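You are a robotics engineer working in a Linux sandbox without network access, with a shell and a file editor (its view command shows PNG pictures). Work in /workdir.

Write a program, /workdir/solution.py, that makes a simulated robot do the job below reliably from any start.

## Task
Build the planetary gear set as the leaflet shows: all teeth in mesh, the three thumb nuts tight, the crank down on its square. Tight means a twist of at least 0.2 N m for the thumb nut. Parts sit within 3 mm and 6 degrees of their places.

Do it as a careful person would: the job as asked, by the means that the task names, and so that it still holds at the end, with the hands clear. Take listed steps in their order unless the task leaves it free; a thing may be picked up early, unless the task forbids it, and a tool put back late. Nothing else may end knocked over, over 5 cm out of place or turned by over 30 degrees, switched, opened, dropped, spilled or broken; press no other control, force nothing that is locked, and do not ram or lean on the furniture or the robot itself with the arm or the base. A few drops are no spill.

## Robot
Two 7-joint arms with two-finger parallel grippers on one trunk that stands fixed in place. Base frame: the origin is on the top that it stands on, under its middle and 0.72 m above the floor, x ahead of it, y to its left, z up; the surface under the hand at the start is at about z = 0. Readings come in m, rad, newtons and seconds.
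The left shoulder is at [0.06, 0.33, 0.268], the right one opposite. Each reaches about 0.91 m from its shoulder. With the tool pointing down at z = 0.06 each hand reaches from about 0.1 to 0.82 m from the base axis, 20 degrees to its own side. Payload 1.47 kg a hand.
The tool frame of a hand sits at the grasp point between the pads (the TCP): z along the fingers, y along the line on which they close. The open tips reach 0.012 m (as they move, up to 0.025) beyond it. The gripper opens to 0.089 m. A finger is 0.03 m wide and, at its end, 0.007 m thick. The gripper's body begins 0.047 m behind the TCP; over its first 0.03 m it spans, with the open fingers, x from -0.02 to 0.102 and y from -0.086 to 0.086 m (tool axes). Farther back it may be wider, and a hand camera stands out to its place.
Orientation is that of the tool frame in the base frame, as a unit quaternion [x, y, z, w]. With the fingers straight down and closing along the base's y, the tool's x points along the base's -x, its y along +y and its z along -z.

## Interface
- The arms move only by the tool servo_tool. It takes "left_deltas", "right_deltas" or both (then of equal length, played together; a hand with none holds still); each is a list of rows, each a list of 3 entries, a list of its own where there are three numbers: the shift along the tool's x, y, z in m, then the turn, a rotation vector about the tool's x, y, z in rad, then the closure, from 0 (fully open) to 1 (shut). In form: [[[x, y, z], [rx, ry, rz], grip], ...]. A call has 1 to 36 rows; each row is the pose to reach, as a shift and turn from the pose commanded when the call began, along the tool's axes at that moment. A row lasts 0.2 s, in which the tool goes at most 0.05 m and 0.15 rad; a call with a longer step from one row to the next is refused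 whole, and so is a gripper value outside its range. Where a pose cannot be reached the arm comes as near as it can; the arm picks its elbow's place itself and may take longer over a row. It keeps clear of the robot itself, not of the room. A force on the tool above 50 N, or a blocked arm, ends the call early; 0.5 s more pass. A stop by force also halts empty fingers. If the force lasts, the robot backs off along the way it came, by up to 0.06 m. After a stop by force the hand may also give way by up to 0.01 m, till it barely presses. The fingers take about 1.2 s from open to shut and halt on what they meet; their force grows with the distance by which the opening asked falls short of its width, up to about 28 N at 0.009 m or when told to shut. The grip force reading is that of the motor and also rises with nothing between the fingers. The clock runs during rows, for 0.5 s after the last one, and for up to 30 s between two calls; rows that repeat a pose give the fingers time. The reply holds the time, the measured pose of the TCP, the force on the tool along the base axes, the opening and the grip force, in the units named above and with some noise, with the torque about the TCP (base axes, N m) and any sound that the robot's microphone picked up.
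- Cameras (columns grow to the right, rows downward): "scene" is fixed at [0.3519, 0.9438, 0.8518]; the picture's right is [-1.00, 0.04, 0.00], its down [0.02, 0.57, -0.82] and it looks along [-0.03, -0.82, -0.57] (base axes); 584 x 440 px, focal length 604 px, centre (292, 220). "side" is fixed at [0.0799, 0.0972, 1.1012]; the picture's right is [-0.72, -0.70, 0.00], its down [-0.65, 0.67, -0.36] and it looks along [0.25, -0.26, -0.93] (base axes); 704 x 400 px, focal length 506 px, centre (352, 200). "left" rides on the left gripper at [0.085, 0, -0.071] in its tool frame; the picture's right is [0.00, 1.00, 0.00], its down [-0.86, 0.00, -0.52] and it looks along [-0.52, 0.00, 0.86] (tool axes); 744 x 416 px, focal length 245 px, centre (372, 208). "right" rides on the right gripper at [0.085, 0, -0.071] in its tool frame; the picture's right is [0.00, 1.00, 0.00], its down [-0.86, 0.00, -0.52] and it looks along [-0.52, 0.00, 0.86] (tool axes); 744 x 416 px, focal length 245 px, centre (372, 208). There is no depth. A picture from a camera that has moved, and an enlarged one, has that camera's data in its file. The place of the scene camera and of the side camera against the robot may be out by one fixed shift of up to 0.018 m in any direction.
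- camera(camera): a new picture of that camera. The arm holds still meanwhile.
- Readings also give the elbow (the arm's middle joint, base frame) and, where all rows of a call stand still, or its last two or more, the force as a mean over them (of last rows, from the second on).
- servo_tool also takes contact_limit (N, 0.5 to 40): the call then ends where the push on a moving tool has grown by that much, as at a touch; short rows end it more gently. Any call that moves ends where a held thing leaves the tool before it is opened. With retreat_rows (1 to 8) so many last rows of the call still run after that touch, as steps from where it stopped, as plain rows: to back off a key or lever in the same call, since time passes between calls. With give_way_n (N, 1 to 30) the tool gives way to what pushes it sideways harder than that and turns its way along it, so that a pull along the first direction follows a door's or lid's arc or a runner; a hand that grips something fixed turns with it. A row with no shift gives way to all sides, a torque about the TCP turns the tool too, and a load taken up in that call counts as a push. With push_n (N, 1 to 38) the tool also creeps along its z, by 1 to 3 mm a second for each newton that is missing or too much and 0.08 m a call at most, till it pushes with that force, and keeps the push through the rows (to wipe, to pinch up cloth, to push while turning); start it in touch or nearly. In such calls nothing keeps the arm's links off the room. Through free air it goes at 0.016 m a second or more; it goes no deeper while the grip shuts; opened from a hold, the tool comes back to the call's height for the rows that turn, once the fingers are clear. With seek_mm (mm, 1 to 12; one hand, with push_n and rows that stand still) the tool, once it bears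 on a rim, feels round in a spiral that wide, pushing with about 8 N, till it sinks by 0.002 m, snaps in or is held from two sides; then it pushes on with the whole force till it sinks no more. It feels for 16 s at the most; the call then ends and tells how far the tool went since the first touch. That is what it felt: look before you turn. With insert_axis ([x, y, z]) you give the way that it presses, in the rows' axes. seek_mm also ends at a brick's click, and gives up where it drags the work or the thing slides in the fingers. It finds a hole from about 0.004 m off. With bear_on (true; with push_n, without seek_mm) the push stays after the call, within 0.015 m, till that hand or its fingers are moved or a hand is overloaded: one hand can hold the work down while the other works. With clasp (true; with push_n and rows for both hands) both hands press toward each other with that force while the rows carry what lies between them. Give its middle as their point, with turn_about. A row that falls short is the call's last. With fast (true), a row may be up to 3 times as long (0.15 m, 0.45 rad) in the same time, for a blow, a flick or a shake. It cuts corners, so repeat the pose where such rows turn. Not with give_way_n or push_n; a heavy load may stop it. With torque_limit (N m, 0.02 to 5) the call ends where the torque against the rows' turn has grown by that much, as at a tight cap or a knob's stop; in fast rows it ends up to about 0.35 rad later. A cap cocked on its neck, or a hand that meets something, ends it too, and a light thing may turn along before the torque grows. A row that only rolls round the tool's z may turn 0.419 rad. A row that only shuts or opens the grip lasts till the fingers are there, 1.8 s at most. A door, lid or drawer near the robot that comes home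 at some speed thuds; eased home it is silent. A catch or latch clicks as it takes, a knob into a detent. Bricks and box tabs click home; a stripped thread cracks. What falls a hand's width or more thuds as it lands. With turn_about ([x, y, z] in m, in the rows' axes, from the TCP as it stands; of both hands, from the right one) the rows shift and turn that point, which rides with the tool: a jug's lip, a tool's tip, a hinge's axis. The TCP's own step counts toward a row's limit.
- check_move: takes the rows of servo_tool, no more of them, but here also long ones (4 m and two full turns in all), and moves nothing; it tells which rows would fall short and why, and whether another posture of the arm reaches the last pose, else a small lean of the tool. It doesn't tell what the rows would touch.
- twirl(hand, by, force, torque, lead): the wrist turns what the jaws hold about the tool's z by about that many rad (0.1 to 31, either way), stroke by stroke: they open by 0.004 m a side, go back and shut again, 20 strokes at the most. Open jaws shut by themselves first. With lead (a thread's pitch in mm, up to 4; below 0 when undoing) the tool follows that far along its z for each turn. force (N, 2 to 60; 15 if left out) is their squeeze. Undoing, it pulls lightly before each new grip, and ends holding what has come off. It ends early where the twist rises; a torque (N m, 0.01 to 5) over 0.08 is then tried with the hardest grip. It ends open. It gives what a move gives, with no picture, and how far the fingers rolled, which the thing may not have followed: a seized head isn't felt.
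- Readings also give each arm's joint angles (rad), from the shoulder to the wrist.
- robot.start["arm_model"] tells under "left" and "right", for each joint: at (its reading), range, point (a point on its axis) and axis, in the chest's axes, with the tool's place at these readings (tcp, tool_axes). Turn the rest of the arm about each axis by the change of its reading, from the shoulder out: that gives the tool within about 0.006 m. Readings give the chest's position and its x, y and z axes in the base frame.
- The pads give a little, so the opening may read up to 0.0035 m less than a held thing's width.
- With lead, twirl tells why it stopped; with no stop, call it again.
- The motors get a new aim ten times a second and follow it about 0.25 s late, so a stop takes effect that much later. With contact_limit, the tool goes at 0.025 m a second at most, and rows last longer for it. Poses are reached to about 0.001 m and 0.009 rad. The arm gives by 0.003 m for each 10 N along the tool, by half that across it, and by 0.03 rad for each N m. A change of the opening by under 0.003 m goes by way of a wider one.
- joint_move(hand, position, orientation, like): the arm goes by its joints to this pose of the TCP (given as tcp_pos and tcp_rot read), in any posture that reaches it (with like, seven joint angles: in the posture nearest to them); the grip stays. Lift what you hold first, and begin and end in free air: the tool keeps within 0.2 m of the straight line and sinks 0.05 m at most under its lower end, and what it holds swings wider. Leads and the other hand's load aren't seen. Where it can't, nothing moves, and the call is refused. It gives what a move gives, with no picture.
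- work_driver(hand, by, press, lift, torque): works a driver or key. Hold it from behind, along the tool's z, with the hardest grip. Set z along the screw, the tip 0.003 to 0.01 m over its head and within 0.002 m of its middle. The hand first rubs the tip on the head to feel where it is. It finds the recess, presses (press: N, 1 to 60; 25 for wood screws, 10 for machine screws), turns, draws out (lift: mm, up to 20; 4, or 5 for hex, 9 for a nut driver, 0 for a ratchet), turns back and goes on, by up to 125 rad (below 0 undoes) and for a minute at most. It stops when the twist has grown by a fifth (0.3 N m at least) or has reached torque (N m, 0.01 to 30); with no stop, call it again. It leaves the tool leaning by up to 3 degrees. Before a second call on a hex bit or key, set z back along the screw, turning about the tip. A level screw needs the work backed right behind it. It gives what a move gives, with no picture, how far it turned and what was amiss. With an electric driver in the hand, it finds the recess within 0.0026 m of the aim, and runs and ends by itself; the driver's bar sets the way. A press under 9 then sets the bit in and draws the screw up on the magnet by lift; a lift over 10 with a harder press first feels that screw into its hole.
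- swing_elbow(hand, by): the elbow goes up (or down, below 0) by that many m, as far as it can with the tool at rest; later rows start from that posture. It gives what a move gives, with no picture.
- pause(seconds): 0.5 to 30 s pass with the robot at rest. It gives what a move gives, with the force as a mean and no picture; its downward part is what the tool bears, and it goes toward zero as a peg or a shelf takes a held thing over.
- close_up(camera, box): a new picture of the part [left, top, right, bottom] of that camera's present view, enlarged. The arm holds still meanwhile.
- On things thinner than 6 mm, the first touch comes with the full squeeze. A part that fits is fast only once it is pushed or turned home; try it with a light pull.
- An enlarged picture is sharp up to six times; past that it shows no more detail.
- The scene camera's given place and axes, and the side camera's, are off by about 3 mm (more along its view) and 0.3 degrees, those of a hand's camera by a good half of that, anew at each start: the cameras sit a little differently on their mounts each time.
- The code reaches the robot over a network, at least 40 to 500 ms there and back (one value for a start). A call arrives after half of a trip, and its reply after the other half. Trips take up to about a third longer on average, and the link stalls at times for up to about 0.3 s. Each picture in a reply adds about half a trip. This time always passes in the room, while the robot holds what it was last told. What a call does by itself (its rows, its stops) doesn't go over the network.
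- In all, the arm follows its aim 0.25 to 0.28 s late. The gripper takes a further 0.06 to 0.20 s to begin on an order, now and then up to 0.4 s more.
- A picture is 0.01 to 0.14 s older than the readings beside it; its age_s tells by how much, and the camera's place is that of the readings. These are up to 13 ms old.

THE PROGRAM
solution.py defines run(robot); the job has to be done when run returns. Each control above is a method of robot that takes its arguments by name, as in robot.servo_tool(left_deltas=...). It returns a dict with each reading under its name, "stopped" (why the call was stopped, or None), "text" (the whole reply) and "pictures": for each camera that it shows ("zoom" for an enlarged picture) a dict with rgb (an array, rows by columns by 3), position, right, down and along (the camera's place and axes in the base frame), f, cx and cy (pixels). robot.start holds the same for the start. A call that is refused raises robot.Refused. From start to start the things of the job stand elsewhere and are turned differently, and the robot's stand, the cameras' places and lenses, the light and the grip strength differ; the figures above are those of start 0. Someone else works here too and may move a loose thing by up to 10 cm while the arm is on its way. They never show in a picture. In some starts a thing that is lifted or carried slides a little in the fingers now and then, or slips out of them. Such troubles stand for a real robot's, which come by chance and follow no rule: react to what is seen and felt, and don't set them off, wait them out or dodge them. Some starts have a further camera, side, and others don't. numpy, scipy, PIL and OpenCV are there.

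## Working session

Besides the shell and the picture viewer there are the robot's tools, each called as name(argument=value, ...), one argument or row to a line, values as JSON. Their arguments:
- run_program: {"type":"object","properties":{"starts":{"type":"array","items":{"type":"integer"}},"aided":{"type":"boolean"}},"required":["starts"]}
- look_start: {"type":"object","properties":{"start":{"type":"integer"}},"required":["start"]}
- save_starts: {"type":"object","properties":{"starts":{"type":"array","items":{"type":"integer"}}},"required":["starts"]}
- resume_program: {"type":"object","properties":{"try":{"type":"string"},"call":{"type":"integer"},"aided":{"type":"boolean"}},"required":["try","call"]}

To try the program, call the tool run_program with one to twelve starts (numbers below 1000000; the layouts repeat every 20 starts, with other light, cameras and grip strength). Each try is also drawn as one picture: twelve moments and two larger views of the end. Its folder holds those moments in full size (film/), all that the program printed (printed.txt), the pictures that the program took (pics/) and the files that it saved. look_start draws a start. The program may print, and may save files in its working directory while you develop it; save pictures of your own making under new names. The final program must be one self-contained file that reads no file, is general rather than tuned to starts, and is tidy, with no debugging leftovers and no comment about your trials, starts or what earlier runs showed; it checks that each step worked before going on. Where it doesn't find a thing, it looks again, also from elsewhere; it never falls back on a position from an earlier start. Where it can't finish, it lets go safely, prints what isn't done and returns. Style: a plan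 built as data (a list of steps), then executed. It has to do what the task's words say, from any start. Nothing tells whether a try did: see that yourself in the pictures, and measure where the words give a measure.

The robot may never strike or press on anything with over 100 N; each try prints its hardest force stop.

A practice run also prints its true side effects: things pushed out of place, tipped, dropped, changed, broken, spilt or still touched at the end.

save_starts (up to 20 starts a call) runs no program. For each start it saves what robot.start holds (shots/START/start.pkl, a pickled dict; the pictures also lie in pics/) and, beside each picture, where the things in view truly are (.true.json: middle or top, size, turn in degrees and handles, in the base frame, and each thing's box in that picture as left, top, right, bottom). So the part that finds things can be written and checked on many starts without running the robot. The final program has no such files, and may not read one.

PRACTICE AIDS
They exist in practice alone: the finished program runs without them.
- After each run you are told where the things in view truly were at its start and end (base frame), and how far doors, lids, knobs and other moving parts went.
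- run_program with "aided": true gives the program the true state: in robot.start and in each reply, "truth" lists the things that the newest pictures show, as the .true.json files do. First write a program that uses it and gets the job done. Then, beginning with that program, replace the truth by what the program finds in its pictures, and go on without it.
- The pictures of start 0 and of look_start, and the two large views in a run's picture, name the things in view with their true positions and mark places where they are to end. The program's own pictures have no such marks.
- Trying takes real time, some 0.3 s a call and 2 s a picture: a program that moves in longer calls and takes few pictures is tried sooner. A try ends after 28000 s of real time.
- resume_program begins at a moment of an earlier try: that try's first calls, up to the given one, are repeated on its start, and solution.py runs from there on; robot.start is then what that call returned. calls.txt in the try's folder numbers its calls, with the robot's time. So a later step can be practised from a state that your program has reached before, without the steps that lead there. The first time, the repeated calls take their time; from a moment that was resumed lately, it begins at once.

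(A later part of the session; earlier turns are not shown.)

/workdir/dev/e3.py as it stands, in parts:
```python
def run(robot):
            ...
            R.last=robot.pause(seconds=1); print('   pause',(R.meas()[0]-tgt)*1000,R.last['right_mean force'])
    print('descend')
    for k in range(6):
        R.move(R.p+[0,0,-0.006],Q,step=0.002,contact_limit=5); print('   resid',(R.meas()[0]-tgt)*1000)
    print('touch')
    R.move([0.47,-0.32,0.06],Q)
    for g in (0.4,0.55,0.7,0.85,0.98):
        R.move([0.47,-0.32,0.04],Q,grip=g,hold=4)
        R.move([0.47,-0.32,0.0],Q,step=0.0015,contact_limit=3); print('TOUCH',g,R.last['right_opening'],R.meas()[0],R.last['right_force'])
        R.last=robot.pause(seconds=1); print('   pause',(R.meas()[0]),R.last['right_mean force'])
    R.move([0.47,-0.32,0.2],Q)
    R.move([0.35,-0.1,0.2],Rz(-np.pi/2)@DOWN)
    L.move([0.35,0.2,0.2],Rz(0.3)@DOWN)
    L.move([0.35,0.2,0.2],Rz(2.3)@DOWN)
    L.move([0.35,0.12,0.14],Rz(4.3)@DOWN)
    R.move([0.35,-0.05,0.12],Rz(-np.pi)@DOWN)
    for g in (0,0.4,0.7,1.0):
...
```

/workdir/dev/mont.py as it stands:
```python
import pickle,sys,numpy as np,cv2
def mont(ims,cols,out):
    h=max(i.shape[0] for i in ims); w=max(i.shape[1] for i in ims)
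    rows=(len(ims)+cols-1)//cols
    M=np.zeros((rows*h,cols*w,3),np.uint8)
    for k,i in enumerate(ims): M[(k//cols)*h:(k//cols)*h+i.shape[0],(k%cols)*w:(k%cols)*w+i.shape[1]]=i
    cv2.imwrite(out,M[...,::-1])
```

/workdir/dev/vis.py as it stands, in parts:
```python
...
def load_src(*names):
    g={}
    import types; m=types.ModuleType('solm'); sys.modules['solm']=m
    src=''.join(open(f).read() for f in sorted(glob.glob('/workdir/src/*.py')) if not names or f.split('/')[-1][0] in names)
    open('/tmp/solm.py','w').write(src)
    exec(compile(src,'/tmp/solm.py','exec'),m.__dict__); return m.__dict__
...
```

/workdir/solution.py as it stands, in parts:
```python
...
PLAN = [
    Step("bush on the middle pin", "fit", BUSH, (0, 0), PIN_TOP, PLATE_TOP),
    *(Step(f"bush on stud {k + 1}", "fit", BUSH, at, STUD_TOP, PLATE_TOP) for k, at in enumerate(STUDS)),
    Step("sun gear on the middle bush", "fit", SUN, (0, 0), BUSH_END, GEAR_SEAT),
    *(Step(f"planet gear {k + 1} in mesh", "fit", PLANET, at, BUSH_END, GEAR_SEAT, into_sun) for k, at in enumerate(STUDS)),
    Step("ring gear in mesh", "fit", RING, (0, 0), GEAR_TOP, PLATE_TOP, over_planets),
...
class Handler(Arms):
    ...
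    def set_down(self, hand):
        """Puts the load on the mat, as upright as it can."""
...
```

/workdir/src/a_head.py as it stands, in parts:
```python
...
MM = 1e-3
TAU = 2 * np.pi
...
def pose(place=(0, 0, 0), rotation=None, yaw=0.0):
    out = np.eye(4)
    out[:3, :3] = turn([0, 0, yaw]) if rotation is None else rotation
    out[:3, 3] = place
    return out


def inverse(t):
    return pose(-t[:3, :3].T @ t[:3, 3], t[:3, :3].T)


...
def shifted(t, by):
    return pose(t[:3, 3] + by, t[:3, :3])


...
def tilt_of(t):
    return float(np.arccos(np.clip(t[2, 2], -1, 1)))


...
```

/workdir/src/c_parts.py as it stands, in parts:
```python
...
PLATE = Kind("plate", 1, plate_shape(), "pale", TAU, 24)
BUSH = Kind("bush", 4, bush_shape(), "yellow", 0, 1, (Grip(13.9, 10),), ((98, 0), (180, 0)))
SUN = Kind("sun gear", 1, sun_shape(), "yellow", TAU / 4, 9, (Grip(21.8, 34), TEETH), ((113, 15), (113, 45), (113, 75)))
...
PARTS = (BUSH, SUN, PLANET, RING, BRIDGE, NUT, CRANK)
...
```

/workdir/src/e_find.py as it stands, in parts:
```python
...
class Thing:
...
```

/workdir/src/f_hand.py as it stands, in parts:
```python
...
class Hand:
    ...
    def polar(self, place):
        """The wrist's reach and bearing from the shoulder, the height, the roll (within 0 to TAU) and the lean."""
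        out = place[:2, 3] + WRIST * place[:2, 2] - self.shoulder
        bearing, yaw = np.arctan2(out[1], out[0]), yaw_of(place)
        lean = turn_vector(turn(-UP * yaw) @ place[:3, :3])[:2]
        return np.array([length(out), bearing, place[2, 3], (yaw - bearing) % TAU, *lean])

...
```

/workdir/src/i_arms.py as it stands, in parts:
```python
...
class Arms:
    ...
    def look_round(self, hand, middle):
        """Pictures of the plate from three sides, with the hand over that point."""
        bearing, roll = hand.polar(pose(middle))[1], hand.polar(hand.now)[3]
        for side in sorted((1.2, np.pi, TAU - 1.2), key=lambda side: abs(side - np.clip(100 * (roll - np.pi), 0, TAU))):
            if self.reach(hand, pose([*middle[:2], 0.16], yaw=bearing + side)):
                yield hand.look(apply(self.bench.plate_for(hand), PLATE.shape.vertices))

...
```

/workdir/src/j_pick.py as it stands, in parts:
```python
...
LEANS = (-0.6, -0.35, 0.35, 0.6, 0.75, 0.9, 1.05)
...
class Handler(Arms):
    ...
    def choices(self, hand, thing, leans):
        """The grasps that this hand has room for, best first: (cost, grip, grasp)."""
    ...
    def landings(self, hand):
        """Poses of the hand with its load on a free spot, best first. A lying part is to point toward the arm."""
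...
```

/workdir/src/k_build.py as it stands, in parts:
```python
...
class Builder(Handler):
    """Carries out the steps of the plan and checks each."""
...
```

```bash
cd /workdir; grep -m2 "ODD.*rolled" runs/013_start0/log.txt | cut -c1-200; cat dev/tru.py; python3 - <<'E'
p='/workdir/src/i_arms.py'; s=open(p).read()
s=s.replace("key=lambda side: abs(side - np.clip(100 * (roll - np.pi), 0, TAU))):","reverse=bool(roll > np.pi)):")
open(p,'w').write(s)
E
cat > dev/t_choice.py <<'E'
from vis import *
import time, tru
G=load_src(); globals().update({k:v for k,v in G.items() if not k.startswith('__')})
class R:
    class Refused(Exception): pass
r=R(); r.start=pickle.load(open('/workdir/shots/0/start.pkl','rb'))
b=Builder(r); b.bench.plate=pose([0.406,-0.14,0]); b.bench.leaflets=[pose([0.59,-0.14,0])]
b.bench.free_spots=lambda hand,rad:iter([np.array([0.36,-0.35-0.01*k,0]) for k in range(15)])
hand=b.hands['right']
for kind in PARTS:
    for rests in kind.rests(True):
        out=[]
        for rest in rests[::6] if len(rests)==24 and tilt_of(rests[0])>0.1 else rests[:1]:
            th=Thing(kind,shifted(rest,[0.4,-0.4,0])); b.bench.loose=[th]; t=time.time()
            ch=b.choices(hand,th,(0.0,*LEANS))
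            if not ch: out.append(None); continue
            c,grip,g=ch[0]; hand.grip=grip; hand.load=Thing(kind,inverse(g)@th.place); b.bench.loose=[]
            hand.reply=dict(hand.reply); hand.reply['right_opening']=grip.width*MM
            L=b.landings(hand)
            out.append(f"n={len(ch)} g{kind.grips.index(grip)} lean {np.degrees(hand.polar(g)[5]):.0f} -> "+(f"{np.degrees(hand.polar(L[0])[5]):.0f} tilt {np.degrees(tilt_of(L[0]@hand.load.place)):.0f}" if L else 'none')+f" {time.time()-t:.1f}s")
        print(kind.name,round(np.degrees(tilt_of(rests[0]))),out)
E
./py dev/t_choice.py
```

```text
from vis import *
NAMES={'flanged bush':'bush','sun gear':'sun','planet gear':'planet','ring gear':'ring','gear bridge':'bridge','crank':'crank','thumb nut':'nut','gear set leaflet':'leaflet'}
def conv(G,t):
    k=NAMES.get(t['name']); c=np.array(t['centre']); a=np.radians(t['yaw']); h=G['heading']
    if k is None: return None
    if k=='bridge': a+=np.pi/2; c=c-0.012*h(a)
    if k=='crank': c=c-0.005*h(a)
    if k=='leaflet': a=G['wrap'](a,np.pi/2); c=c-0.0965*h(a)
    return k,G['pose']([c[0],c[1],0],yaw=a)
def truth(G,s):
    T={}
    for f in glob.glob(f'/workdir/shots/{s%20}/pics/*.true.json'):
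        for t in json.load(open(f))['things']: T[(t['name'],tuple(t['centre']))]=t
    return [x for x in (conv(G,t) for t in T.values()) if x]
def views(G,s,run='008'):
    d=pickle.load(open(f'/workdir/runs/{run}_start{s}/data.pkl','rb'))
    return [G['View'](x['pic'],None,[(G['finger_shape'](x['opening']),x['now'])]) for x in d]
STARTS=(20,21,23,24,26,27,30,33,35,38)
bush 0 ['n=144 g0 lean 0 -> 0 tilt 0 1.8s']
bush 98 ['n=3 g0 lean -34 -> 63 tilt 1 1.0s', 'n=8 g0 lean 52 -> -43 tilt 3 1.2s', 'n=2 g0 lean 0 -> 0 tilt 98 1.2s', 'n=9 g0 lean -34 -> 63 tilt 1 1.0s']
bush 180 [None]
sun gear 0 ['n=144 g0 lean 0 -> 0 tilt 0 1.9s']
sun gear 113 ['n=7 g1 lean -34 -> 63 tilt 16 1.3s', 'n=24 g1 lean -34 -> 63 tilt 16 1.5s', 'n=6 g1 lean 0 -> 0 tilt 113 1.4s', 'n=25 g0 lean 60 -> -52 tilt 1 1.4s']
sun gear 113 ['n=7 g1 lean -34 -> 63 tilt 16 1.2s', 'n=24 g1 lean -34 -> 63 tilt 16 1.6s', 'n=6 g1 lean 0 -> 0 tilt 113 1.7s', 'n=25 g0 lean 60 -> -52 tilt 1 1.4s']
sun gear 113 ['n=7 g1 lean -34 -> 63 tilt 16 1.3s', 'n=24 g1 lean -34 -> 63 tilt 16 1.1s', 'n=6 g1 lean 0 -> 0 tilt 113 0.9s', 'n=25 g0 lean 60 -> -52 tilt 1 1.4s']
planet gear 0 ['n=144 g0 lean 0 -> 0 tilt 0 1.9s']
planet gear 90 ['n=6 g1 lean -34 -> 54 tilt 1 1.0s', 'n=22 g1 lean -34 -> 54 tilt 1 1.2s', 'n=5 g1 lean 0 -> 0 tilt 90 1.2s', 'n=23 g0 lean -34 -> 54 tilt 1 1.4s']
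planet gear 134 ['n=4 g1 lean -20 -> 23 tilt 91 1.2s', 'n=15 g1 lean -20 -> 23 tilt 91 1.3s', 'n=4 g1 lean -0 -> -43 tilt 91 1.1s', 'n=16 g1 lean -20 -> 23 tilt 91 1.3s']
planet gear 180 ['n=144 g1 lean -34 -> 54 tilt 91 4.8s']
ring gear 0 ['n=94 g0 lean 0 -> 0 tilt 0 1.2s']
bridge 0 ['n=143 g0 lean 0 -> 0 tilt 0 1.1s']
thumb nut 0 ['n=144 g0 lean 0 -> 0 tilt 0 1.1s']
thumb nut 73 ['n=4 g0 lean -34 -> 37 tilt 1 0.6s', 'n=15 g0 lean -20 -> 52 tilt 1 0.7s', 'n=4 g0 lean 20 -> -46 tilt 7 0.7s', 'n=16 g0 lean -34 -> 37 tilt 1 0.8s']
thumb nut 90 ['n=4 g0 lean -34 -> 54 tilt 1 0.6s', 'n=15 g0 lean 43 -> -46 tilt 1 0.8s', 'n=4 g0 lean 0 -> -17 tilt 73 0.8s', 'n=16 g0 lean -34 -> 54 tilt 1 0.8s']
thumb nut 180 ['n=115 g0 lean -34 -> 52 tilt 94 1.8s']
crank 0 ['n=4 g0 lean 0 -> 0 tilt 0 0.8s']
crank 28 ['n=24 g1 lean 0 -> 29 tilt 1 1.5s', 'n=56 g0 lean 0 -> -29 tilt 1 2.0s', 'n=13 g0 lean 0 -> -29 tilt 1 1.2s', 'n=61 g1 lean 0 -> 29 tilt 1 1.7s']
crank 40 ['n=13 g1 lean -20 -> 20 tilt 0 1.4s', 'n=25 g1 lean -20 -> 20 tilt 0 1.6s', 'n=6 g1 lean -0 -> -40 tilt 0 1.1s', 'n=26 g1 lean -20 -> 20 tilt 0 1.4s']
crank 40 ['n=10 g1 lean -20 -> 20 tilt 0 1.2s', 'n=24 g1 lean -20 -> 20 tilt 0 1.7s', 'n=9 g1 lean -0 -> -40 tilt 0 1.5s', 'n=26 g1 lean -20 -> 20 tilt 0 1.4s']
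crank 90 ['n=2 g1 lean -34 -> 54 tilt 1 1.0s', 'n=6 g1 lean 43 -> -46 tilt 1 1.3s', 'n=1 g1 lean 20 -> -40 tilt 30 1.4s', 'n=6 g1 lean -34 -> 54 tilt 1 1.1s']
crank 90 ['n=1 g1 lean -20 -> 63 tilt 7 1.3s', 'n=5 g1 lean 43 -> -46 tilt 1 2.2s', 'n=1 g1 lean 20 -> -40 tilt 30 1.3s', 'n=6 g1 lean -34 -> 54 tilt 1 1.0s']
crank 163 ['n=15 g0 lean -34 -> 37 tilt 91 2.0s', 'n=46 g0 lean -34 -> 37 tilt 91 3.3s', 'n=12 g0 lean 20 -> -52 tilt 91 3.4s', 'n=48 g1 lean 60 -> -52 tilt 52 2.9s']
```

```bash
cd /workdir; sed -i 's/((98, 0), (180, 0)))/((98, 0),))/' src/c_parts.py; cat src/*.py > solution.py; cat >> solution.py <<'E'
PLAN[:] = PLAN[:2]
_fetch = Builder.fetch
def fetch(self, kind):
    hand = _fetch(self, kind)
    if not self.bench.built:
        self.set_down(hand)
        hand = _fetch(self, kind)
    return hand
Builder.fetch = fetch
E
```

```text
(no output)
```

run_program(
  starts=[0],
)

```text
start 0: the program ran to its end; ended at 188 s after 100 calls; force stops 0; side effects: none; picture: runs/014_start0/film.png
truly, at the start (base frame, m): flanged bush middle [0.315, 0.0, 0.018], turned -146.0 degrees; flanged bush middle [0.267, 0.155, 0.018], turned 23.0 degrees; flanged bush middle [0.284, 0.046, 0.018], turned 19.0 degrees; flanged bush middle [0.13, -0.012, 0.018], turned 174.0 degrees; sun gear middle [0.581, -0.516, 0.033], turned -31.0 degrees; planet gear middle [0.135, -0.089, 0.016], turned 38.0 degrees; planet gear middle [0.414, -0.49, 0.016], turned 174.0 degrees; planet gear middle [0.34, -0.41, 0.016], turned -79.0 degrees; ring gear middle [0.445, 0.065, 0.012], turned -87.0 degrees; gear bridge middle [0.455, -0.35, 0.008], turned -65.0 degrees; crank middle [0.264, -0.507, 0.025], turned -95.0 degrees; thumb nut middle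 [0.212, -0.063, 0.011], turned -12.0 degrees; thumb nut middle [0.533, -0.109, 0.011], turned -12.0 degrees; thumb nut middle [0.345, -0.305, 0.011], turned 81.0 degrees; gear set leaflet middle [0.665, -0.14, 0.133], turned -90.0 degrees; lower arm middle [0.311, -0.809, 0.067], turned -90.0 degrees
truly, at the end (base frame, m): flanged bush middle [0.406, -0.14, 0.028], turned -147.0 degrees; flanged bush middle [0.267, 0.155, 0.018], turned 23.0 degrees; flanged bush middle [0.454, -0.14, 0.028], turned 37.0 degrees; flanged bush middle [0.13, -0.012, 0.018], turned 174.0 degrees; sun gear middle [0.581, -0.516, 0.033], turned -31.0 degrees; planet gear middle [0.135, -0.089, 0.016], turned 38.0 degrees; planet gear middle [0.414, -0.49, 0.016], turned 174.0 degrees; planet gear middle [0.34, -0.41, 0.016], turned -79.0 degrees; ring gear middle [0.445, 0.065, 0.012], turned -87.0 degrees; gear bridge middle [0.455, -0.35, 0.008], turned -65.0 degrees; crank middle [0.264, -0.507, 0.025], turned -95.0 degrees; thumb nut middle [0.212, -0.063, 0.011], turned -12.0 degrees; thumb nut middle [0.533, -0.109, 0.011], turned -12.0 degrees; thumb nut middle [0.345, -0.305, 0.011], turned 81.0 degrees; lower arm middle [0.311, -0.809, 0.067], turned -90.0 degrees; arm turret middle [0.186, -0.801, 0.028], turned -90.0 degrees
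The gear set is built.
```

```bash
cd /workdir; cut -c1-190 runs/014_start0/log.txt; cat src/*.py > solution.py
```

```text
STEP bush on the middle pin 0.0
   stock [ 405.47 -138.89    0.      0.      0.     -0.08] [ 569.43 -142.09    0.      0.      0.     -0.12] [527.31 491.07   0.     0.     0.     0.09]
       + bush [314.32   1.28   0.     0.     0.    -0.  ] 0.863
       + thumb nut [ 535.26 -111.01   -0.      0.      0.      0.  ] 0.824
       + thumb nut [ 346.22 -306.34   -0.      0.      0.      0.  ] 0.811
       + thumb nut [211.17 -61.85  -0.     0.     0.     0.  ] 0.789
       - plate [ 405.47 -138.89    0.      0.      0.     -0.08] 0.789
       + bush [283.64  47.55   0.     0.     0.     0.  ] 0.752
       + bridge [ 445.38 -357.31   -0.      0.      0.     24.57] 0.697
       + bush [131.95 -11.98  -0.     0.     0.    -0.  ] 0.681
       + bush [266.85 156.62  -0.     0.     0.    -0.  ] 0.672
       + planet gear [134.31 -87.08  -0.     0.     0.     9.57] 0.615
       + planet gear [ 341.37 -411.3    -0.      0.      0.     10.03] 0.588
       + crank [ 266.71 -502.47   -0.      0.      0.    -95.04] 0.537
       + planet gear [ 414.62 -490.     -0.      0.      0.     -4.42] 0.535
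       + ring gear [445.24  66.63   0.     0.     0.     2.88] 0.528
       + sun gear [ 582.47 -516.99   -0.      0.      0.     -2.2 ] 0.525
       - bush [458.07 620.91  -0.     0.     0.    -0.  ] 0.24
calibrate left [ 0.61 -1.4  -0.38  0.05 -0.62 -0.76  0.13 -1.18  0.53] 0.79 1836
   approach left [314.32   1.28  35.36   0.     0.   135.  ] 0.0
   seen [314.13  -0.21   0.     0.     0.    -0.  ] 0.714 [(array([314.,  -0.,   0.,   0.]), np.float64(0.62)), (array([453., 621.,   0.,   0.]), np.float64(0.25))]
   close [314.25  -0.28   0.     0.     0.     0.02] [ 0.12 -0.07  0.32] 0.955 272
   gripped [ 0.52  0.83  0.94 -0.15  0.06  0.21] 13.5 [-0.4, -0.4, -0.5] 27.7
   in hand [ 0.05  0.58 -0.47] [ 0.3  -0.06 -0.12] 0.876 130
   set down [ 239.45 -138.99   -0.87   -0.27    0.41  -15.33] [ 239.8  -138.2    35.9    -0.16   -0.04  120.  ] -0.961 13.5
   approach left [ 239.58 -138.91   35.36    0.      0.    105.  ] 0.0
   seen [ 239.47 -138.77    0.      0.      0.      0.  ] 0.716 [(array([ 239., -139.,    0.,    0.]), np.float64(0.67))]
   close [ 239.66 -139.46    0.      0.      0.      0.01] [ 0.19 -0.69  0.14] 0.916 269
   gripped [ 0.38 -0.35  0.54  0.2   0.3   0.1 ] 14.1 [0.9, 0.7, 0.1] 27.2
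   in hand [ 0.71  0.34 -0.36] [-0.16 -0.25 -0.05] 0.82 129
   plate [-0.39  0.23 -0.18  0.73] 0.93 448 [ 405.21 -139.85   -0.18    0.      0.     -0.  ]
   down [ 0.16 -0.48 -0.39] [-0.7, 0.4, 3.9] [0.09, 0.01, 0.0] 14.1
   plate [ 0.04 -0.18 -0.47  0.75] 0.783 619 [ 405.25 -140.03   -0.65    0.      0.      0.04]
   inspect bush [-0.29 -0.23 -0.76  0.02] 0.854 242
STEP bush on stud 1 146.3
   approach left [283.64  47.55  35.36   0.     0.   135.  ] 0.0
   seen [283.57  46.67   0.     0.     0.     0.  ] 0.736 [(array([284.,  47.,   0.,   0.]), np.float64(0.63))]
   close [283.93  45.86   0.     0.     0.     0.02] [ 0.37 -0.81  0.31] 0.97 272
   gripped [ 0.33 -0.    0.14 -0.19  0.17  0.46] 12.4 [0.1, -0.7, -0.7] 28.1
   in hand [0.26 0.79 0.11] [ 0.02  0.09 -0.09] 0.858 114
   plate [ 0.01 -0.14  0.28  0.23] 0.795 448 [ 405.26 -140.17   -0.37    0.      0.      0.05]
   down [-0.06  0.14  0.58] [1.8, -2.6, 0.9] [-0.07, -0.01, 0.04] 12.4
   plate [-0.11  0.16 -0.15  0.3 ] 0.742 604 [ 405.15 -140.01   -0.52    0.      0.      0.07]
   inspect bush [-0.36  0.57 -1.03  0.13] 0.795 203
```

run_program(
  starts=[101,102,103,104,106,107,108,109,111,113,116,118],
)

```text
start 101: the program ran to its end; ended at 1927 s after 767 calls; force stops 0; side effects: none; picture: runs/015_start101/film.png
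truly, at the start (base frame, m): flanged bush middle [0.11, 0.002, 0.018], turned 127.0 degrees; flanged bush middle [0.211, 0.145, 0.018], turned 56.0 degrees; flanged bush middle [0.156, -0.087, 0.018], turned 165.0 degrees; flanged bush middle [0.228, 0.231, 0.018], turned 18.0 degrees; sun gear middle [0.329, -0.409, 0.033], turned 116.0 degrees; planet gear middle [0.42, -0.419, 0.016], turned 66.0 degrees; planet gear middle [0.136, -0.182, 0.016], turned 18.0 degrees; planet gear middle [0.179, -0.397, 0.016], turned -5.0 degrees; ring gear middle [0.421, 0.11, 0.012], turned 104.0 degrees; gear bridge middle [0.441, -0.275, 0.008], turned 45.0 degrees; crank middle [0.532, -0.517, 0.025], turned -6.0 degrees; thumb nut middle [0.329, -0.287, 0.011], turned -130.0 degrees; thumb nut middle [0.206, -0.064, 0.011], turned -89.0 degrees; thumb nut middle [0.159, -0.033, 0.011], turned 91.0 degrees; gear set leaflet middle [0.653, -0.118, 0.133], turned -93.0 degrees; scrap tray middle [0.391, 0.335, 0.018], turned -90.0 degrees
truly, at the end (base frame, m): flanged bush middle [0.454, -0.14, 0.028], turned 158.0 degrees; flanged bush middle [0.382, -0.099, 0.028], turned 54.0 degrees; flanged bush middle [0.406, -0.14, 0.028], turned 170.0 degrees; flanged bush middle [0.382, -0.182, 0.028], turned 40.0 degrees; sun gear middle [0.406, -0.14, 0.046], turned 170.0 degrees; planet gear middle [0.455, -0.14, 0.029], turned 86.0 degrees; planet gear middle [0.382, -0.099, 0.029], turned -66.0 degrees; planet gear middle [0.383, -0.182, 0.029], turned 86.0 degrees; ring gear middle [0.406, -0.141, 0.022], turned 133.0 degrees; gear bridge middle [0.4, -0.15, 0.054], turned 150.0 degrees; crank middle [0.406, -0.136, 0.088], turned 79.0 degrees; thumb nut middle [0.382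, -0.098, 0.063], turned -79.0 degrees; thumb nut middle [0.454, -0.14, 0.063], turned 164.0 degrees; thumb nut middle [0.382, -0.182, 0.063], turned 19.0 degrees; gear set leaflet middle [0.653, -0.118, 0.133], turned -93.0 degrees
bush on the middle pin: the plate could not be measured
bush on the middle pin: the plate could not be measured
bush on the middle pin: the plate could not be measured
bush on the middle pin: the plate could not be measured
bush on stud 3: stopped in row 9 (right hand): the held thing left the tool; the commanded pose is now the measured one
bush on stud 3: stopped in row 9 (right hand): the held thing left the tool; the commanded pose is now the measured one
The gear set is built.

start 102: the program ran to its end; ended at 1557 s after 558 calls; force stops 0; side effects: none; picture: runs/015_start102/film.png
truly, at the start (base frame, m): flanged bush middle [0.157, 0.22, 0.018], turned 152.0 degrees; flanged bush middle [0.218, 0.016, 0.018], turned -146.0 degrees; flanged bush middle [0.313, -0.188, 0.018], turned 167.0 degrees; flanged bush middle [0.313, 0.374, 0.018], turned -66.0 degrees; sun gear middle [0.142, -0.138, 0.033], turned -6.0 degrees; planet gear middle [0.264, -0.375, 0.016], turned 69.0 degrees; planet gear middle [0.399, -0.127, 0.016], turned -142.0 degrees; planet gear middle [0.357, -0.287, 0.016], turned 81.0 degrees; ring gear middle [0.399, 0.217, 0.012], turned -103.0 degrees; gear bridge middle [0.188, -0.257, 0.008], turned -93.0 degrees; crank middle [0.358, -0.408, 0.025], turned -93.0 degrees; thumb nut middle [0.162, 0.122, 0.011], turned 72.0 degrees; thumb nut middle [0.266, -0.136, 0.011], turned -34.0 degrees; thumb nut middle [0.475, -0.118, 0.011], turned -90.0 degrees; gear set leaflet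 middle [0.621, -0.004, 0.133], turned -91.0 degrees; scrap tray middle [0.341, 0.485, 0.018], turned -90.0 degrees
truly, at the end (base frame, m): flanged bush middle [0.332, 0.051, 0.028], turned -143.0 degrees; flanged bush middle [0.404, 0.01, 0.028], turned -132.0 degrees; flanged bush middle [0.355, 0.01, 0.028], turned 173.0 degrees; flanged bush middle [0.332, -0.032, 0.028], turned 115.0 degrees; sun gear middle [0.356, 0.009, 0.046], turned 30.0 degrees; planet gear middle [0.331, -0.032, 0.029], turned 133.0 degrees; planet gear middle [0.404, 0.01, 0.029], turned -104.0 degrees; planet gear middle [0.331, 0.052, 0.029], turned -165.0 degrees; ring gear middle [0.355, 0.011, 0.022], turned -90.0 degrees; gear bridge middle [0.368, 0.01, 0.054], turned -90.0 degrees; crank middle [0.358, 0.005, 0.088], turned -60.0 degrees; thumb nut middle [0.332, -0.032, 0.063], turned 18.0 degrees; thumb nut middle [0.404, 0.01, 0.063], turned -68.0 degrees; thumb nut middle [0.332, 0.052, 0.063], turned -141.0 degrees; gear set leaflet middle [0.621, -0.004, 0.133], turned -91.0 degrees
bush on stud 2: stopped in row 1 (left hand): the held thing left the tool; the commanded pose is now the measured one
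The gear set is built.

start 103: the program ran to its end; ended at 867 s after 397 calls; force stops 1, the hardest at 73 N; side effects: none; picture: runs/015_start103/film.png
truly, at the start (base frame, m): flanged bush middle [0.34, 0.303, 0.018], turned -116.0 degrees; flanged bush middle [0.535, 0.017, 0.018], turned -74.0 degrees; flanged bush middle [0.282, 0.066, 0.018], turned -99.0 degrees; flanged bush middle [0.299, 0.125, 0.018], turned 92.0 degrees; sun gear middle [0.311, -0.242, 0.033], turned -105.0 degrees; planet gear middle [0.368, -0.446, 0.016], turned 109.0 degrees; planet gear middle [0.192, 0.127, 0.016], turned -82.0 degrees; planet gear middle [0.652, -0.32, 0.016], turned -101.0 degrees; ring gear middle [0.446, 0.173, 0.012], turned -82.0 degrees; gear bridge middle [0.44, -0.259, 0.008], turned -44.0 degrees; crank middle [0.132, -0.228, 0.025], turned 172.0 degrees; thumb nut middle [0.181, 0.051, 0.011], turned 78.0 degrees; thumb nut middle [0.269, -0.037, 0.011], turned 144.0 degrees; thumb nut middle [0.178, -0.111, 0.011], turned 109.0 degrees; gear set leaflet middle [0.668, -0.042, 0.133], turned -90.0 degrees; scrap tray middle [0.391, 0.435, 0.018], turned -90.0 degrees
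truly, at the end (base frame, m): flanged bush middle [0.406, -0.04, 0.028], turned -172.0 degrees; flanged bush middle [0.454, -0.04, 0.028], turned -7.0 degrees; flanged bush middle [0.286, -0.046, 0.009], turned 150.0 degrees; flanged bush middle [0.382, 0.002, 0.028], turned 93.0 degrees; sun gear middle [0.311, -0.242, 0.033], turned -105.0 degrees; planet gear middle [0.368, -0.446, 0.016], turned 109.0 degrees; planet gear middle [0.192, 0.127, 0.016], turned -82.0 degrees; planet gear middle [0.652, -0.32, 0.016], turned -101.0 degrees; ring gear middle [0.446, 0.173, 0.012], turned -82.0 degrees; gear bridge middle [0.44, -0.259, 0.008], turned -44.0 degrees; crank middle [0.132, -0.228, 0.025], turned 172.0 degrees; thumb nut middle [0.181, 0.051, 0.011], turned 78.0 degrees; thumb nut middle [0.265, -0.039, 0.011], turned 140.0 degrees; thumb nut middle [0.178, -0.111, 0.011], turned 109.0 degrees; gear set leaflet middle [0.668, -0.042, 0.133], turned -90.0 degrees
bush on the middle pin: stopped in row 9 (left hand): the held thing left the tool; the commanded pose is now the measured one
bush on stud 3: no hand can get at the bush
bush on stud 3: no hand can get at the bush
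bush on stud 3: no hand can get at the bush
bush on stud 3: no hand can get at the bush
bush on stud 3: no hand can get at the bush
bush on stud 3: no hand can get at the bush
bush on stud 3: stopped in row 23 (right hand): the force on the tool passed its limit at 73 N (the readings are from after the stop); the commanded pose is now the measured one
Stopped: 7 tries have failed. Not done: bush on stud 3, sun gear on the middle bush, planet gear 1 in mesh, planet gear 2 in mesh, planet gear 3 in mesh, ring gear in mesh, bridge on the studs, thumb nut on stud 1, thumb nut 1 tight, thumb nut on stud 2, thumb nut 2 tight, thumb nut on stud 3, thumb nut 3 tight, crank down on the square.

start 104: the program ran to its end; ended at 1204 s after 560 calls; force stops 0; side effects: none; picture: runs/015_start104/film.png
truly, at the start (base frame, m): flanged bush middle [0.246, -0.158, 0.018], turned 153.0 degrees; flanged bush middle [0.262, -0.09, 0.018], turned 16.0 degrees; flanged bush middle [0.183, -0.028, 0.018], turned -27.0 degrees; flanged bush middle [0.172, -0.236, 0.018], turned -66.0 degrees; sun gear middle [0.237, -0.319, 0.033], turned 102.0 degrees; planet gear middle [0.327, -0.405, 0.016], turned -99.0 degrees; planet gear middle [0.352, -0.292, 0.016], turned 51.0 degrees; planet gear middle [0.478, -0.527, 0.016], turned -38.0 degrees; ring gear middle [0.425, 0.12, 0.012], turned 15.0 degrees; gear bridge middle [0.481, -0.32, 0.008], turned -52.0 degrees; crank middle [0.443, -0.421, 0.025], turned 4.0 degrees; thumb nut middle [0.238, 0.064, 0.011], turned 21.0 degrees; thumb nut middle [0.27, -0.208, 0.011], turned 152.0 degrees; thumb nut middle [0.144, -0.187, 0.011], turned -131.0 degrees; gear set leaflet middle [0.673, -0.142,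 0.133], turned -90.0 degrees; lower arm middle [0.311, -0.809, 0.067], turned -90.0 degrees
truly, at the end (base frame, m): flanged bush middle [0.454, -0.14, 0.028], turned -161.0 degrees; flanged bush middle [0.383, -0.098, 0.028], turned 25.0 degrees; flanged bush middle [0.382, -0.181, 0.028], turned -41.0 degrees; flanged bush middle [0.406, -0.139, 0.028], turned -52.0 degrees; sun gear middle [0.407, -0.139, 0.046], turned 116.0 degrees; planet gear middle [0.382, -0.098, 0.029], turned 20.0 degrees; planet gear middle [0.454, -0.14, 0.029], turned 49.0 degrees; planet gear middle [0.382, -0.181, 0.029], turned 49.0 degrees; ring gear middle [0.405, -0.139, 0.022], turned 41.0 degrees; gear bridge middle [0.419, -0.14, 0.054], turned -90.0 degrees; crank middle [0.411, -0.137, 0.088], turned 26.0 degrees; thumb nut middle [0.454, -0.14, 0.063], turned -45.0 degrees; thumb nut middle [0.382, -0.098, 0.063], turned 86.0 degrees; thumb nut middle [0.382, -0.181, 0.063], turned 174.0 degrees; gear set leaflet middle [0.673, -0.142, 0.133], turned -90.0 degrees
thumb nut on stud 3: the hand can't get to the place
The gear set is built.

start 106: the program ran to its end; ended at 1228 s after 472 calls; force stops 0; side effects: none; picture: runs/015_start106/film.png
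truly, at the start (base frame, m): flanged bush middle [0.295, 0.095, 0.018], turned -38.0 degrees; flanged bush middle [0.218, 0.079, 0.018], turned 178.0 degrees; flanged bush middle [0.207, -0.039, 0.018], turned -8.0 degrees; flanged bush middle [0.199, 0.178, 0.018], turned 125.0 degrees; sun gear middle [0.517, -0.444, 0.033], turned -179.0 degrees; planet gear middle [0.388, -0.422, 0.016], turned 170.0 degrees; planet gear middle [0.317, -0.295, 0.016], turned -49.0 degrees; planet gear middle [0.517, -0.339, 0.016], turned -9.0 degrees; ring gear middle [0.452, 0.217, 0.012], turned -95.0 degrees; gear bridge middle [0.511, -0.219, 0.008], turned -60.0 degrees; crank middle [0.229, -0.149, 0.025], turned 57.0 degrees; thumb nut middle [0.254, -0.062, 0.011], turned -2.0 degrees; thumb nut middle [0.519, 0.074, 0.011], turned -56.0 degrees; thumb nut middle [0.143, -0.264, 0.011], turned -128.0 degrees; gear set leaflet middle [0.665, -0.04, 0.133], turned -90.0 degrees; scrap tray middle [0.391, 0.435, 0.018], turned -90.0 degrees
truly, at the end (base frame, m): flanged bush middle [0.382, -0.081, 0.028], turned -67.0 degrees; flanged bush middle [0.406, -0.04, 0.028], turned 169.0 degrees; flanged bush middle [0.382, 0.002, 0.028], turned -39.0 degrees; flanged bush middle [0.454, -0.039, 0.028], turned 79.0 degrees; sun gear middle [0.406, -0.039, 0.046], turned -120.0 degrees; planet gear middle [0.382, 0.002, 0.029], turned -77.0 degrees; planet gear middle [0.382, -0.081, 0.029], turned 13.0 degrees; planet gear middle [0.455, -0.04, 0.029], turned -15.0 degrees; ring gear middle [0.406, -0.039, 0.022], turned -111.0 degrees; gear bridge middle [0.418, -0.04, 0.054], turned -90.0 degrees; crank middle [0.408, -0.035, 0.088], turned 60.0 degrees; thumb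 nut middle [0.382, 0.002, 0.063], turned 4.0 degrees; thumb nut middle [0.454, -0.04, 0.063], turned -107.0 degrees; thumb nut middle [0.382, -0.081, 0.063], turned -151.0 degrees; gear set leaflet middle [0.665, -0.04, 0.133], turned -90.0 degrees
bush on the middle pin: stopped in row 1 (left hand): the held thing left the tool; the commanded pose is now the measured one
The gear set is built.

start 107: the program ran to its end; ended at 1303 s after 473 calls; force stops 0; side effects: none; picture: runs/015_start107/film.png
truly, at the start (base frame, m): flanged bush middle [0.241, -0.054, 0.018], turned 159.0 degrees; flanged bush middle [0.236, 0.238, 0.018], turned 124.0 degrees; flanged bush middle [0.28, -0.171, 0.018], turned 149.0 degrees; flanged bush middle [0.158, -0.085, 0.018], turned 151.0 degrees; sun gear middle [0.371, -0.281, 0.033], turned 146.0 degrees; planet gear middle [0.229, -0.273, 0.016], turned 81.0 degrees; planet gear middle [0.134, -0.217, 0.016], turned 125.0 degrees; planet gear middle [0.411, -0.522, 0.016], turned -176.0 degrees; ring gear middle [0.421, 0.101, 0.012], turned 9.0 degrees; gear bridge middle [0.512, -0.319, 0.008], turned -60.0 degrees; crank middle [0.69, -0.442, 0.025], turned -140.0 degrees; thumb nut middle [0.265, 0.027, 0.011], turned -71.0 degrees; thumb nut middle [0.299, -0.312, 0.011], turned -147.0 degrees; thumb nut middle [0.384, -0.4, 0.011], turned -40.0 degrees; gear set leaflet middle [0.67, -0.159, 0.133], turned -90.0 degrees; lower arm middle [0.311, -0.809, 0.067], turned -90.0 degrees
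truly, at the end (base frame, m): flanged bush middle [0.455, -0.14, 0.028], turned -171.0 degrees; flanged bush middle [0.382, -0.181, 0.028], turned 79.0 degrees; flanged bush middle [0.406, -0.139, 0.028], turned 93.0 degrees; flanged bush middle [0.382, -0.098, 0.028], turned 180.0 degrees; sun gear middle [0.407, -0.139, 0.046], turned 166.0 degrees; planet gear middle [0.383, -0.181, 0.029], turned 30.0 degrees; planet gear middle [0.382, -0.099, 0.029], turned 89.0 degrees; planet gear middle [0.455, -0.14, 0.029], turned -150.0 degrees; ring gear middle [0.406, -0.14, 0.022], turned -5.0 degrees; gear bridge middle [0.418, -0.139, 0.054], turned -90.0 degrees; crank middle [0.411, -0.14, 0.088], turned -14.0 degrees; thumb nut middle [0.382, -0.098, 0.063], turned -63.0 degrees; thumb nut middle [0.382, -0.181, 0.063], turned -142.0 degrees; thumb nut middle [0.454, -0.14, 0.063], turned -17.0 degrees; gear set leaflet middle [0.67, -0.159, 0.133], turned -90.0 degrees
planet gear 2 in mesh: the jaws missed the planet gear
The gear set is built.

start 108: the program ran to its end; ended at 1205 s after 518 calls; force stops 0; side effects: none; picture: runs/015_start108/film.png
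truly, at the start (base frame, m): flanged bush middle [0.181, 0.263, 0.018], turned 149.0 degrees; flanged bush middle [0.301, 0.241, 0.018], turned 67.0 degrees; flanged bush middle [0.237, 0.287, 0.018], turned -9.0 degrees; flanged bush middle [0.307, 0.351, 0.018], turned 13.0 degrees; sun gear middle [0.215, 0.089, 0.033], turned 55.0 degrees; planet gear middle [0.362, -0.235, 0.016], turned -113.0 degrees; planet gear middle [0.384, -0.142, 0.016], turned -83.0 degrees; planet gear middle [0.285, -0.13, 0.016], turned -74.0 degrees; ring gear middle [0.458, 0.266, 0.012], turned -86.0 degrees; gear bridge middle [0.509, -0.216, 0.008], turned -82.0 degrees; crank middle [0.423, -0.39, 0.025], turned -158.0 degrees; thumb nut middle [0.204, -0.065, 0.011], turned -150.0 degrees; thumb nut middle [0.14, 0.191, 0.011], turned 167.0 degrees; thumb nut middle [0.257, -0.022, 0.011], turned 94.0 degrees; scrap tray middle [0.391, 0.485, 0.018], turned -90.0 degrees; new module middle [0.266, 0.515, 0.016], turned -90.0 degrees
truly, at the end (base frame, m): flanged bush middle [0.382, -0.031, 0.028], turned -152.0 degrees; flanged bush middle [0.406, 0.011, 0.028], turned 23.0 degrees; flanged bush middle [0.382, 0.052, 0.028], turned 21.0 degrees; flanged bush middle [0.454, 0.01, 0.028], turned -14.0 degrees; sun gear middle [0.406, 0.01, 0.046], turned 29.0 degrees; planet gear middle [0.383, -0.032, 0.029], turned -162.0 degrees; planet gear middle [0.383, 0.052, 0.029], turned -105.0 degrees; planet gear middle [0.454, 0.01, 0.029], turned 16.0 degrees; ring gear middle [0.408, 0.01, 0.022], turned -40.0 degrees; gear bridge middle [0.419, 0.01, 0.054], turned -90.0 degrees; crank middle [0.409, 0.006, 0.088], turned -61.0 degrees; thumb nut middle [0.382, 0.052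, 0.063], turned -143.0 degrees; thumb nut middle [0.382, -0.031, 0.063], turned 114.0 degrees; thumb nut middle [0.454, 0.01, 0.063], turned 42.0 degrees; gear set leaflet middle [0.665, 0.01, 0.133], turned -90.0 degrees
thumb nut on stud 3: the hand can't get to the place
The gear set is built.

start 109: the program ran to its end; ended at 1151 s after 462 calls; force stops 0; side effects: none; picture: runs/015_start109/film.png
truly, at the start (base frame, m): flanged bush middle [0.281, 0.293, 0.018], turned -62.0 degrees; flanged bush middle [0.265, 0.017, 0.018], turned -93.0 degrees; flanged bush middle [0.169, 0.351, 0.018], turned 64.0 degrees; flanged bush middle [0.202, 0.205, 0.018], turned -3.0 degrees; sun gear middle [0.324, -0.114, 0.033], turned -26.0 degrees; planet gear middle [0.259, -0.261, 0.016], turned -90.0 degrees; planet gear middle [0.655, -0.244, 0.016], turned 39.0 degrees; planet gear middle [0.175, -0.036, 0.016], turned -57.0 degrees; ring gear middle [0.407, 0.27, 0.012], turned -88.0 degrees; gear bridge middle [0.481, -0.119, 0.008], turned -64.0 degrees; crank middle [0.389, -0.293, 0.025], turned -114.0 degrees; thumb nut middle [0.399, 0.401, 0.011], turned 161.0 degrees; thumb nut middle [0.534, 0.088, 0.011], turned 117.0 degrees; thumb nut middle [0.207, -0.119, 0.011], turned 141.0 degrees; gear set leaflet middle [0.67, 0.05, 0.133], turned -91.0 degrees; scrap tray middle [0.391, 0.535, 0.018], turned -90.0 degrees
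truly, at the end (base frame, m): flanged bush middle [0.454, 0.06, 0.028], turned -78.0 degrees; flanged bush middle [0.406, 0.06, 0.028], turned -25.0 degrees; flanged bush middle [0.382, 0.019, 0.028], turned 122.0 degrees; flanged bush middle [0.382, 0.102, 0.028], turned 24.0 degrees; sun gear middle [0.407, 0.06, 0.046], turned -16.0 degrees; planet gear middle [0.382, 0.019, 0.029], turned -151.0 degrees; planet gear middle [0.454, 0.06, 0.029], turned 91.0 degrees; planet gear middle [0.383, 0.102, 0.029], turned 2.0 degrees; ring gear middle [0.406, 0.06, 0.022], turned -134.0 degrees; gear bridge middle [0.418, 0.06, 0.054], turned -90.0 degrees; crank middle [0.406, 0.056, 0.088], turned -106.0 degrees; thumb nut middle [0.382, 0.019, 0.063], turned 35.0 degrees; thumb nut middle [0.454, 0.06, 0.063], turned -144.0 degrees; thumb nut middle [0.382, 0.102, 0.063], turned 151.0 degrees; new module middle [0.266, 0.565, 0.016], turned -90.0 degrees; gear set leaflet middle [0.67, 0.05, 0.133], turned -91.0 degrees
The gear set is built.

start 111: the program ran to its end; ended at 1119 s after 483 calls; force stops 0; side effects: none; picture: runs/015_start111/film.png
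truly, at the start (base frame, m): flanged bush middle [0.142, 0.133, 0.018], turned -16.0 degrees; flanged bush middle [0.208, -0.01, 0.018], turned 87.0 degrees; flanged bush middle [0.099, 0.037, 0.018], turned -14.0 degrees; flanged bush middle [0.138, 0.199, 0.018], turned -35.0 degrees; sun gear middle [0.246, -0.109, 0.033], turned -22.0 degrees; planet gear middle [0.208, -0.229, 0.016], turned -60.0 degrees; planet gear middle [0.347, -0.324, 0.016], turned 48.0 degrees; planet gear middle [0.487, -0.205, 0.016], turned -136.0 degrees; ring gear middle [0.374, 0.202, 0.012], turned 104.0 degrees; gear bridge middle [0.586, -0.379, 0.008], turned -3.0 degrees; crank middle [0.453, -0.425, 0.025], turned -90.0 degrees; thumb nut middle [0.236, 0.134, 0.011], turned 97.0 degrees; thumb nut middle [0.145, -0.124, 0.011], turned -34.0 degrees; thumb nut middle [0.202, 0.04, 0.011], turned 5.0 degrees
truly, at the end (base frame, m): flanged bush middle [0.382, 0.001, 0.028], turned 0.0 degrees; flanged bush middle [0.406, -0.04, 0.028], turned 156.0 degrees; flanged bush middle [0.454, -0.04, 0.028], turned -7.0 degrees; flanged bush middle [0.382, -0.081, 0.028], turned 52.0 degrees; sun gear middle [0.407, -0.04, 0.046], turned -31.0 degrees; planet gear middle [0.383, -0.081, 0.029], turned -104.0 degrees; planet gear middle [0.382, 0.002, 0.029], turned 168.0 degrees; planet gear middle [0.454, -0.04, 0.029], turned -166.0 degrees; ring gear middle [0.406, -0.042, 0.022], turned 60.0 degrees; gear bridge middle [0.4, -0.03, 0.054], turned 30.0 degrees; crank middle [0.411, -0.042, 0.088], turned -31.0 degrees; thumb nut middle [0.382, 0.002, 0.063], turned 89.0 degrees; thumb nut middle [0.382, -0.081, 0.063], turned -71.0 degrees; thumb nut middle [0.454, -0.04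, 0.063], turned -63.0 degrees; gear set leaflet middle [0.665, -0.04, 0.133], turned -90.0 degrees
bush on stud 3: the hand can't get to the place
The gear set is built.

start 113: the program ran to its end; ended at 1156 s after 499 calls; force stops 0; side effects: none; picture: runs/015_start113/film.png
truly, at the start (base frame, m): flanged bush middle [0.261, 0.074, 0.018], turned -177.0 degrees; flanged bush middle [0.273, -0.04, 0.018], turned -24.0 degrees; flanged bush middle [0.303, 0.302, 0.018], turned 126.0 degrees; flanged bush middle [0.524, -0.043, 0.018], turned 110.0 degrees; sun gear middle [0.165, -0.034, 0.033], turned -40.0 degrees; planet gear middle [0.344, -0.45, 0.016], turned -156.0 degrees; planet gear middle [0.264, -0.36, 0.016], turned -178.0 degrees; planet gear middle [0.416, -0.23, 0.016], turned 143.0 degrees; ring gear middle [0.426, 0.179, 0.012], turned -88.0 degrees; gear bridge middle [0.189, -0.171, 0.008], turned 49.0 degrees; crank middle [0.559, -0.377, 0.025], turned 43.0 degrees; thumb nut middle [0.119, 0.23, 0.011], turned 152.0 degrees; thumb nut middle [0.057, 0.069, 0.011], turned -59.0 degrees; thumb nut middle [0.249, 0.123, 0.011], turned -83.0 degrees; gear set leaflet middle [0.663, -0.106, 0.133], turned -92.0 degrees; lower arm middle [0.311, -0.709, 0.067], turned -90.0 degrees
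truly, at the end (base frame, m): flanged bush middle [0.454, -0.04, 0.028], turned -112.0 degrees; flanged bush middle [0.406, -0.04, 0.028], turned -23.0 degrees; flanged bush middle [0.382, -0.082, 0.028], turned 29.0 degrees; flanged bush middle [0.382, 0.001, 0.028], turned -156.0 degrees; sun gear middle [0.406, -0.04, 0.046], turned -12.0 degrees; planet gear middle [0.382, 0.001, 0.029], turned 179.0 degrees; planet gear middle [0.383, -0.081, 0.029], turned -92.0 degrees; planet gear middle [0.454, -0.039, 0.029], turned 121.0 degrees; ring gear middle [0.406, -0.038, 0.022], turned -55.0 degrees; gear bridge middle [0.399, -0.03, 0.054], turned 30.0 degrees; crank middle [0.402, -0.039, 0.088], turned 168.0 degrees; thumb nut middle [0.382, -0.082, 0.063], turned -140.0 degrees; thumb nut middle [0.382, 0.002, 0.063], turned -154.0 degrees; thumb nut middle [0.454, -0.04, 0.063], turned -83.0 degrees; gear set leaflet middle [0.663, -0.106, 0.133], turned -92.0 degrees
thumb nut on stud 3: the hand can't get to the place
The gear set is built.

start 116: the program ran to its end; ended at 1735 s after 676 calls; force stops 1, the hardest at 62 N; side effects: none; picture: runs/015_start116/film.png
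truly, at the start (base frame, m): flanged bush middle [0.272, 0.272, 0.018], turned -13.0 degrees; flanged bush middle [0.25, 0.189, 0.018], turned -21.0 degrees; flanged bush middle [0.262, 0.081, 0.018], turned 91.0 degrees; flanged bush middle [0.265, 0.133, 0.018], turned -132.0 degrees; sun gear middle [0.226, -0.243, 0.033], turned -131.0 degrees; planet gear middle [0.252, -0.405, 0.016], turned 21.0 degrees; planet gear middle [0.15, -0.106, 0.016], turned -133.0 degrees; planet gear middle [0.514, -0.389, 0.016], turned -6.0 degrees; ring gear middle [0.449, 0.187, 0.012], turned -89.0 degrees; gear bridge middle [0.439, -0.245, 0.008], turned 70.0 degrees; crank middle [0.357, -0.416, 0.025], turned 73.0 degrees; thumb nut middle [0.229, -0.065, 0.011], turned 24.0 degrees; thumb nut middle [0.174, -0.027, 0.011], turned -47.0 degrees; thumb nut middle [0.523, 0.03, 0.011], turned 90.0 degrees; scrap tray middle [0.391, 0.435, 0.018], turned -90.0 degrees; gear set leaflet middle [0.661, -0.019, 0.133], turned -91.0 degrees
truly, at the end (base frame, m): flanged bush middle [0.382, 0.001, 0.028], turned -57.0 degrees; flanged bush middle [0.454, -0.04, 0.028], turned -66.0 degrees; flanged bush middle [0.406, -0.04, 0.028], turned 61.0 degrees; flanged bush middle [0.415, -0.006, 0.028], turned -104.0 degrees; sun gear middle [0.226, -0.243, 0.033], turned -131.0 degrees; planet gear middle [0.252, -0.405, 0.016], turned 21.0 degrees; planet gear middle [0.15, -0.106, 0.016], turned -133.0 degrees; planet gear middle [0.514, -0.389, 0.016], turned -6.0 degrees; ring gear middle [0.449, 0.187, 0.012], turned -89.0 degrees; gear bridge middle [0.439, -0.245, 0.008], turned 70.0 degrees; crank middle [0.357, -0.416, 0.025], turned 73.0 degrees; thumb nut middle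 [0.229, -0.065, 0.011], turned 24.0 degrees; thumb nut middle [0.174, -0.027, 0.011], turned -47.0 degrees; thumb nut middle [0.523, 0.03, 0.011], turned 90.0 degrees; gear set leaflet middle [0.661, -0.019, 0.133], turned -91.0 degrees
bush on stud 1: the bush has slipped out
bush on stud 1: stopped in row 3 (left hand): the force on the tool changed by as much as was asked; the commanded pose now lies on the row's line, as far along as the tool got
bush on stud 1: no hand can get at the bush
bush on stud 1: no hand can get at the bush
bush on stud 2: stopped in row 18 (right hand): the force on the tool passed its limit at 62 N (the readings are from after the stop); the commanded pose is now the measured one
bush on stud 2: the bush is no longer there
bush on stud 3: stopped in row 9 (right hand): the force on the tool changed by as much as was asked; the commanded pose now lies on the row's line, as far along as the tool got
bush on stud 3: no hand can get at the bush
bush on stud 3: no hand can get at the bush
bush on stud 3: no hand can get at the bush
bush on stud 3: no hand can get at the bush
bush on stud 3: no hand can get at the bush
bush on stud 3: no hand can get at the bush
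Stopped: 7 tries have failed. Not done: bush on stud 3, sun gear on the middle bush, planet gear 1 in mesh, planet gear 2 in mesh, planet gear 3 in mesh, ring gear in mesh, bridge on the studs, thumb nut on stud 1, thumb nut 1 tight, thumb nut on stud 2, thumb nut 2 tight, thumb nut on stud 3, thumb nut 3 tight, crank down on the square.

start 118: the program ran to its end; ended at 1296 s after 509 calls; force stops 0; side effects: none; picture: runs/015_start118/film.png
truly, at the start (base frame, m): flanged bush middle [0.166, -0.027, 0.018], turned -179.0 degrees; flanged bush middle [0.198, 0.056, 0.018], turned -168.0 degrees; flanged bush middle [0.257, 0.022, 0.018], turned 155.0 degrees; flanged bush middle [0.233, 0.102, 0.018], turned 8.0 degrees; sun gear middle [0.137, -0.142, 0.033], turned -44.0 degrees; planet gear middle [0.454, -0.566, 0.016], turned 174.0 degrees; planet gear middle [0.232, -0.386, 0.016], turned 59.0 degrees; planet gear middle [0.344, -0.349, 0.016], turned 172.0 degrees; ring gear middle [0.386, 0.08, 0.012], turned -90.0 degrees; gear bridge middle [0.498, -0.33, 0.008], turned -55.0 degrees; crank middle [0.34, -0.479, 0.025], turned 71.0 degrees; thumb nut middle [0.083, -0.249, 0.011], turned 171.0 degrees; thumb nut middle [0.334, -0.286, 0.011], turned 172.0 degrees; thumb nut middle [0.223, -0.132, 0.011], turned 70.0 degrees; gear set leaflet middle [0.594, -0.015, 0.133], turned -88.0 degrees
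truly, at the end (base frame, m): flanged bush middle [0.356, -0.139, 0.028], turned -159.0 degrees; flanged bush middle [0.332, -0.098, 0.028], turned -174.0 degrees; flanged bush middle [0.332, -0.181, 0.028], turned 124.0 degrees; flanged bush middle [0.404, -0.14, 0.028], turned 81.0 degrees; sun gear middle [0.356, -0.139, 0.046], turned -33.0 degrees; planet gear middle [0.403, -0.14, 0.029], turned -132.0 degrees; planet gear middle [0.331, -0.181, 0.029], turned 108.0 degrees; planet gear middle [0.332, -0.098, 0.029], turned -72.0 degrees; ring gear middle [0.356, -0.139, 0.022], turned -59.0 degrees; gear bridge middle [0.351, -0.129, 0.054], turned 30.0 degrees; crank middle [0.352, -0.136, 0.088], turned 147.0 degrees; thumb nut middle [0.332, -0.181, 0.063], turned 178.0 degrees; thumb nut middle [0.404, -0.14, 0.063], turned 135.0 degrees; thumb nut middle [0.332, -0.098, 0.063], turned 3.0 degrees; gear set leaflet middle [0.594, -0.015, 0.133], turned -88.0 degrees
bush on the middle pin: stopped in row 1 (left hand): the held thing left the tool; the commanded pose is now the measured one
sun gear on the middle bush: the arm fell short
The gear set is built.
```

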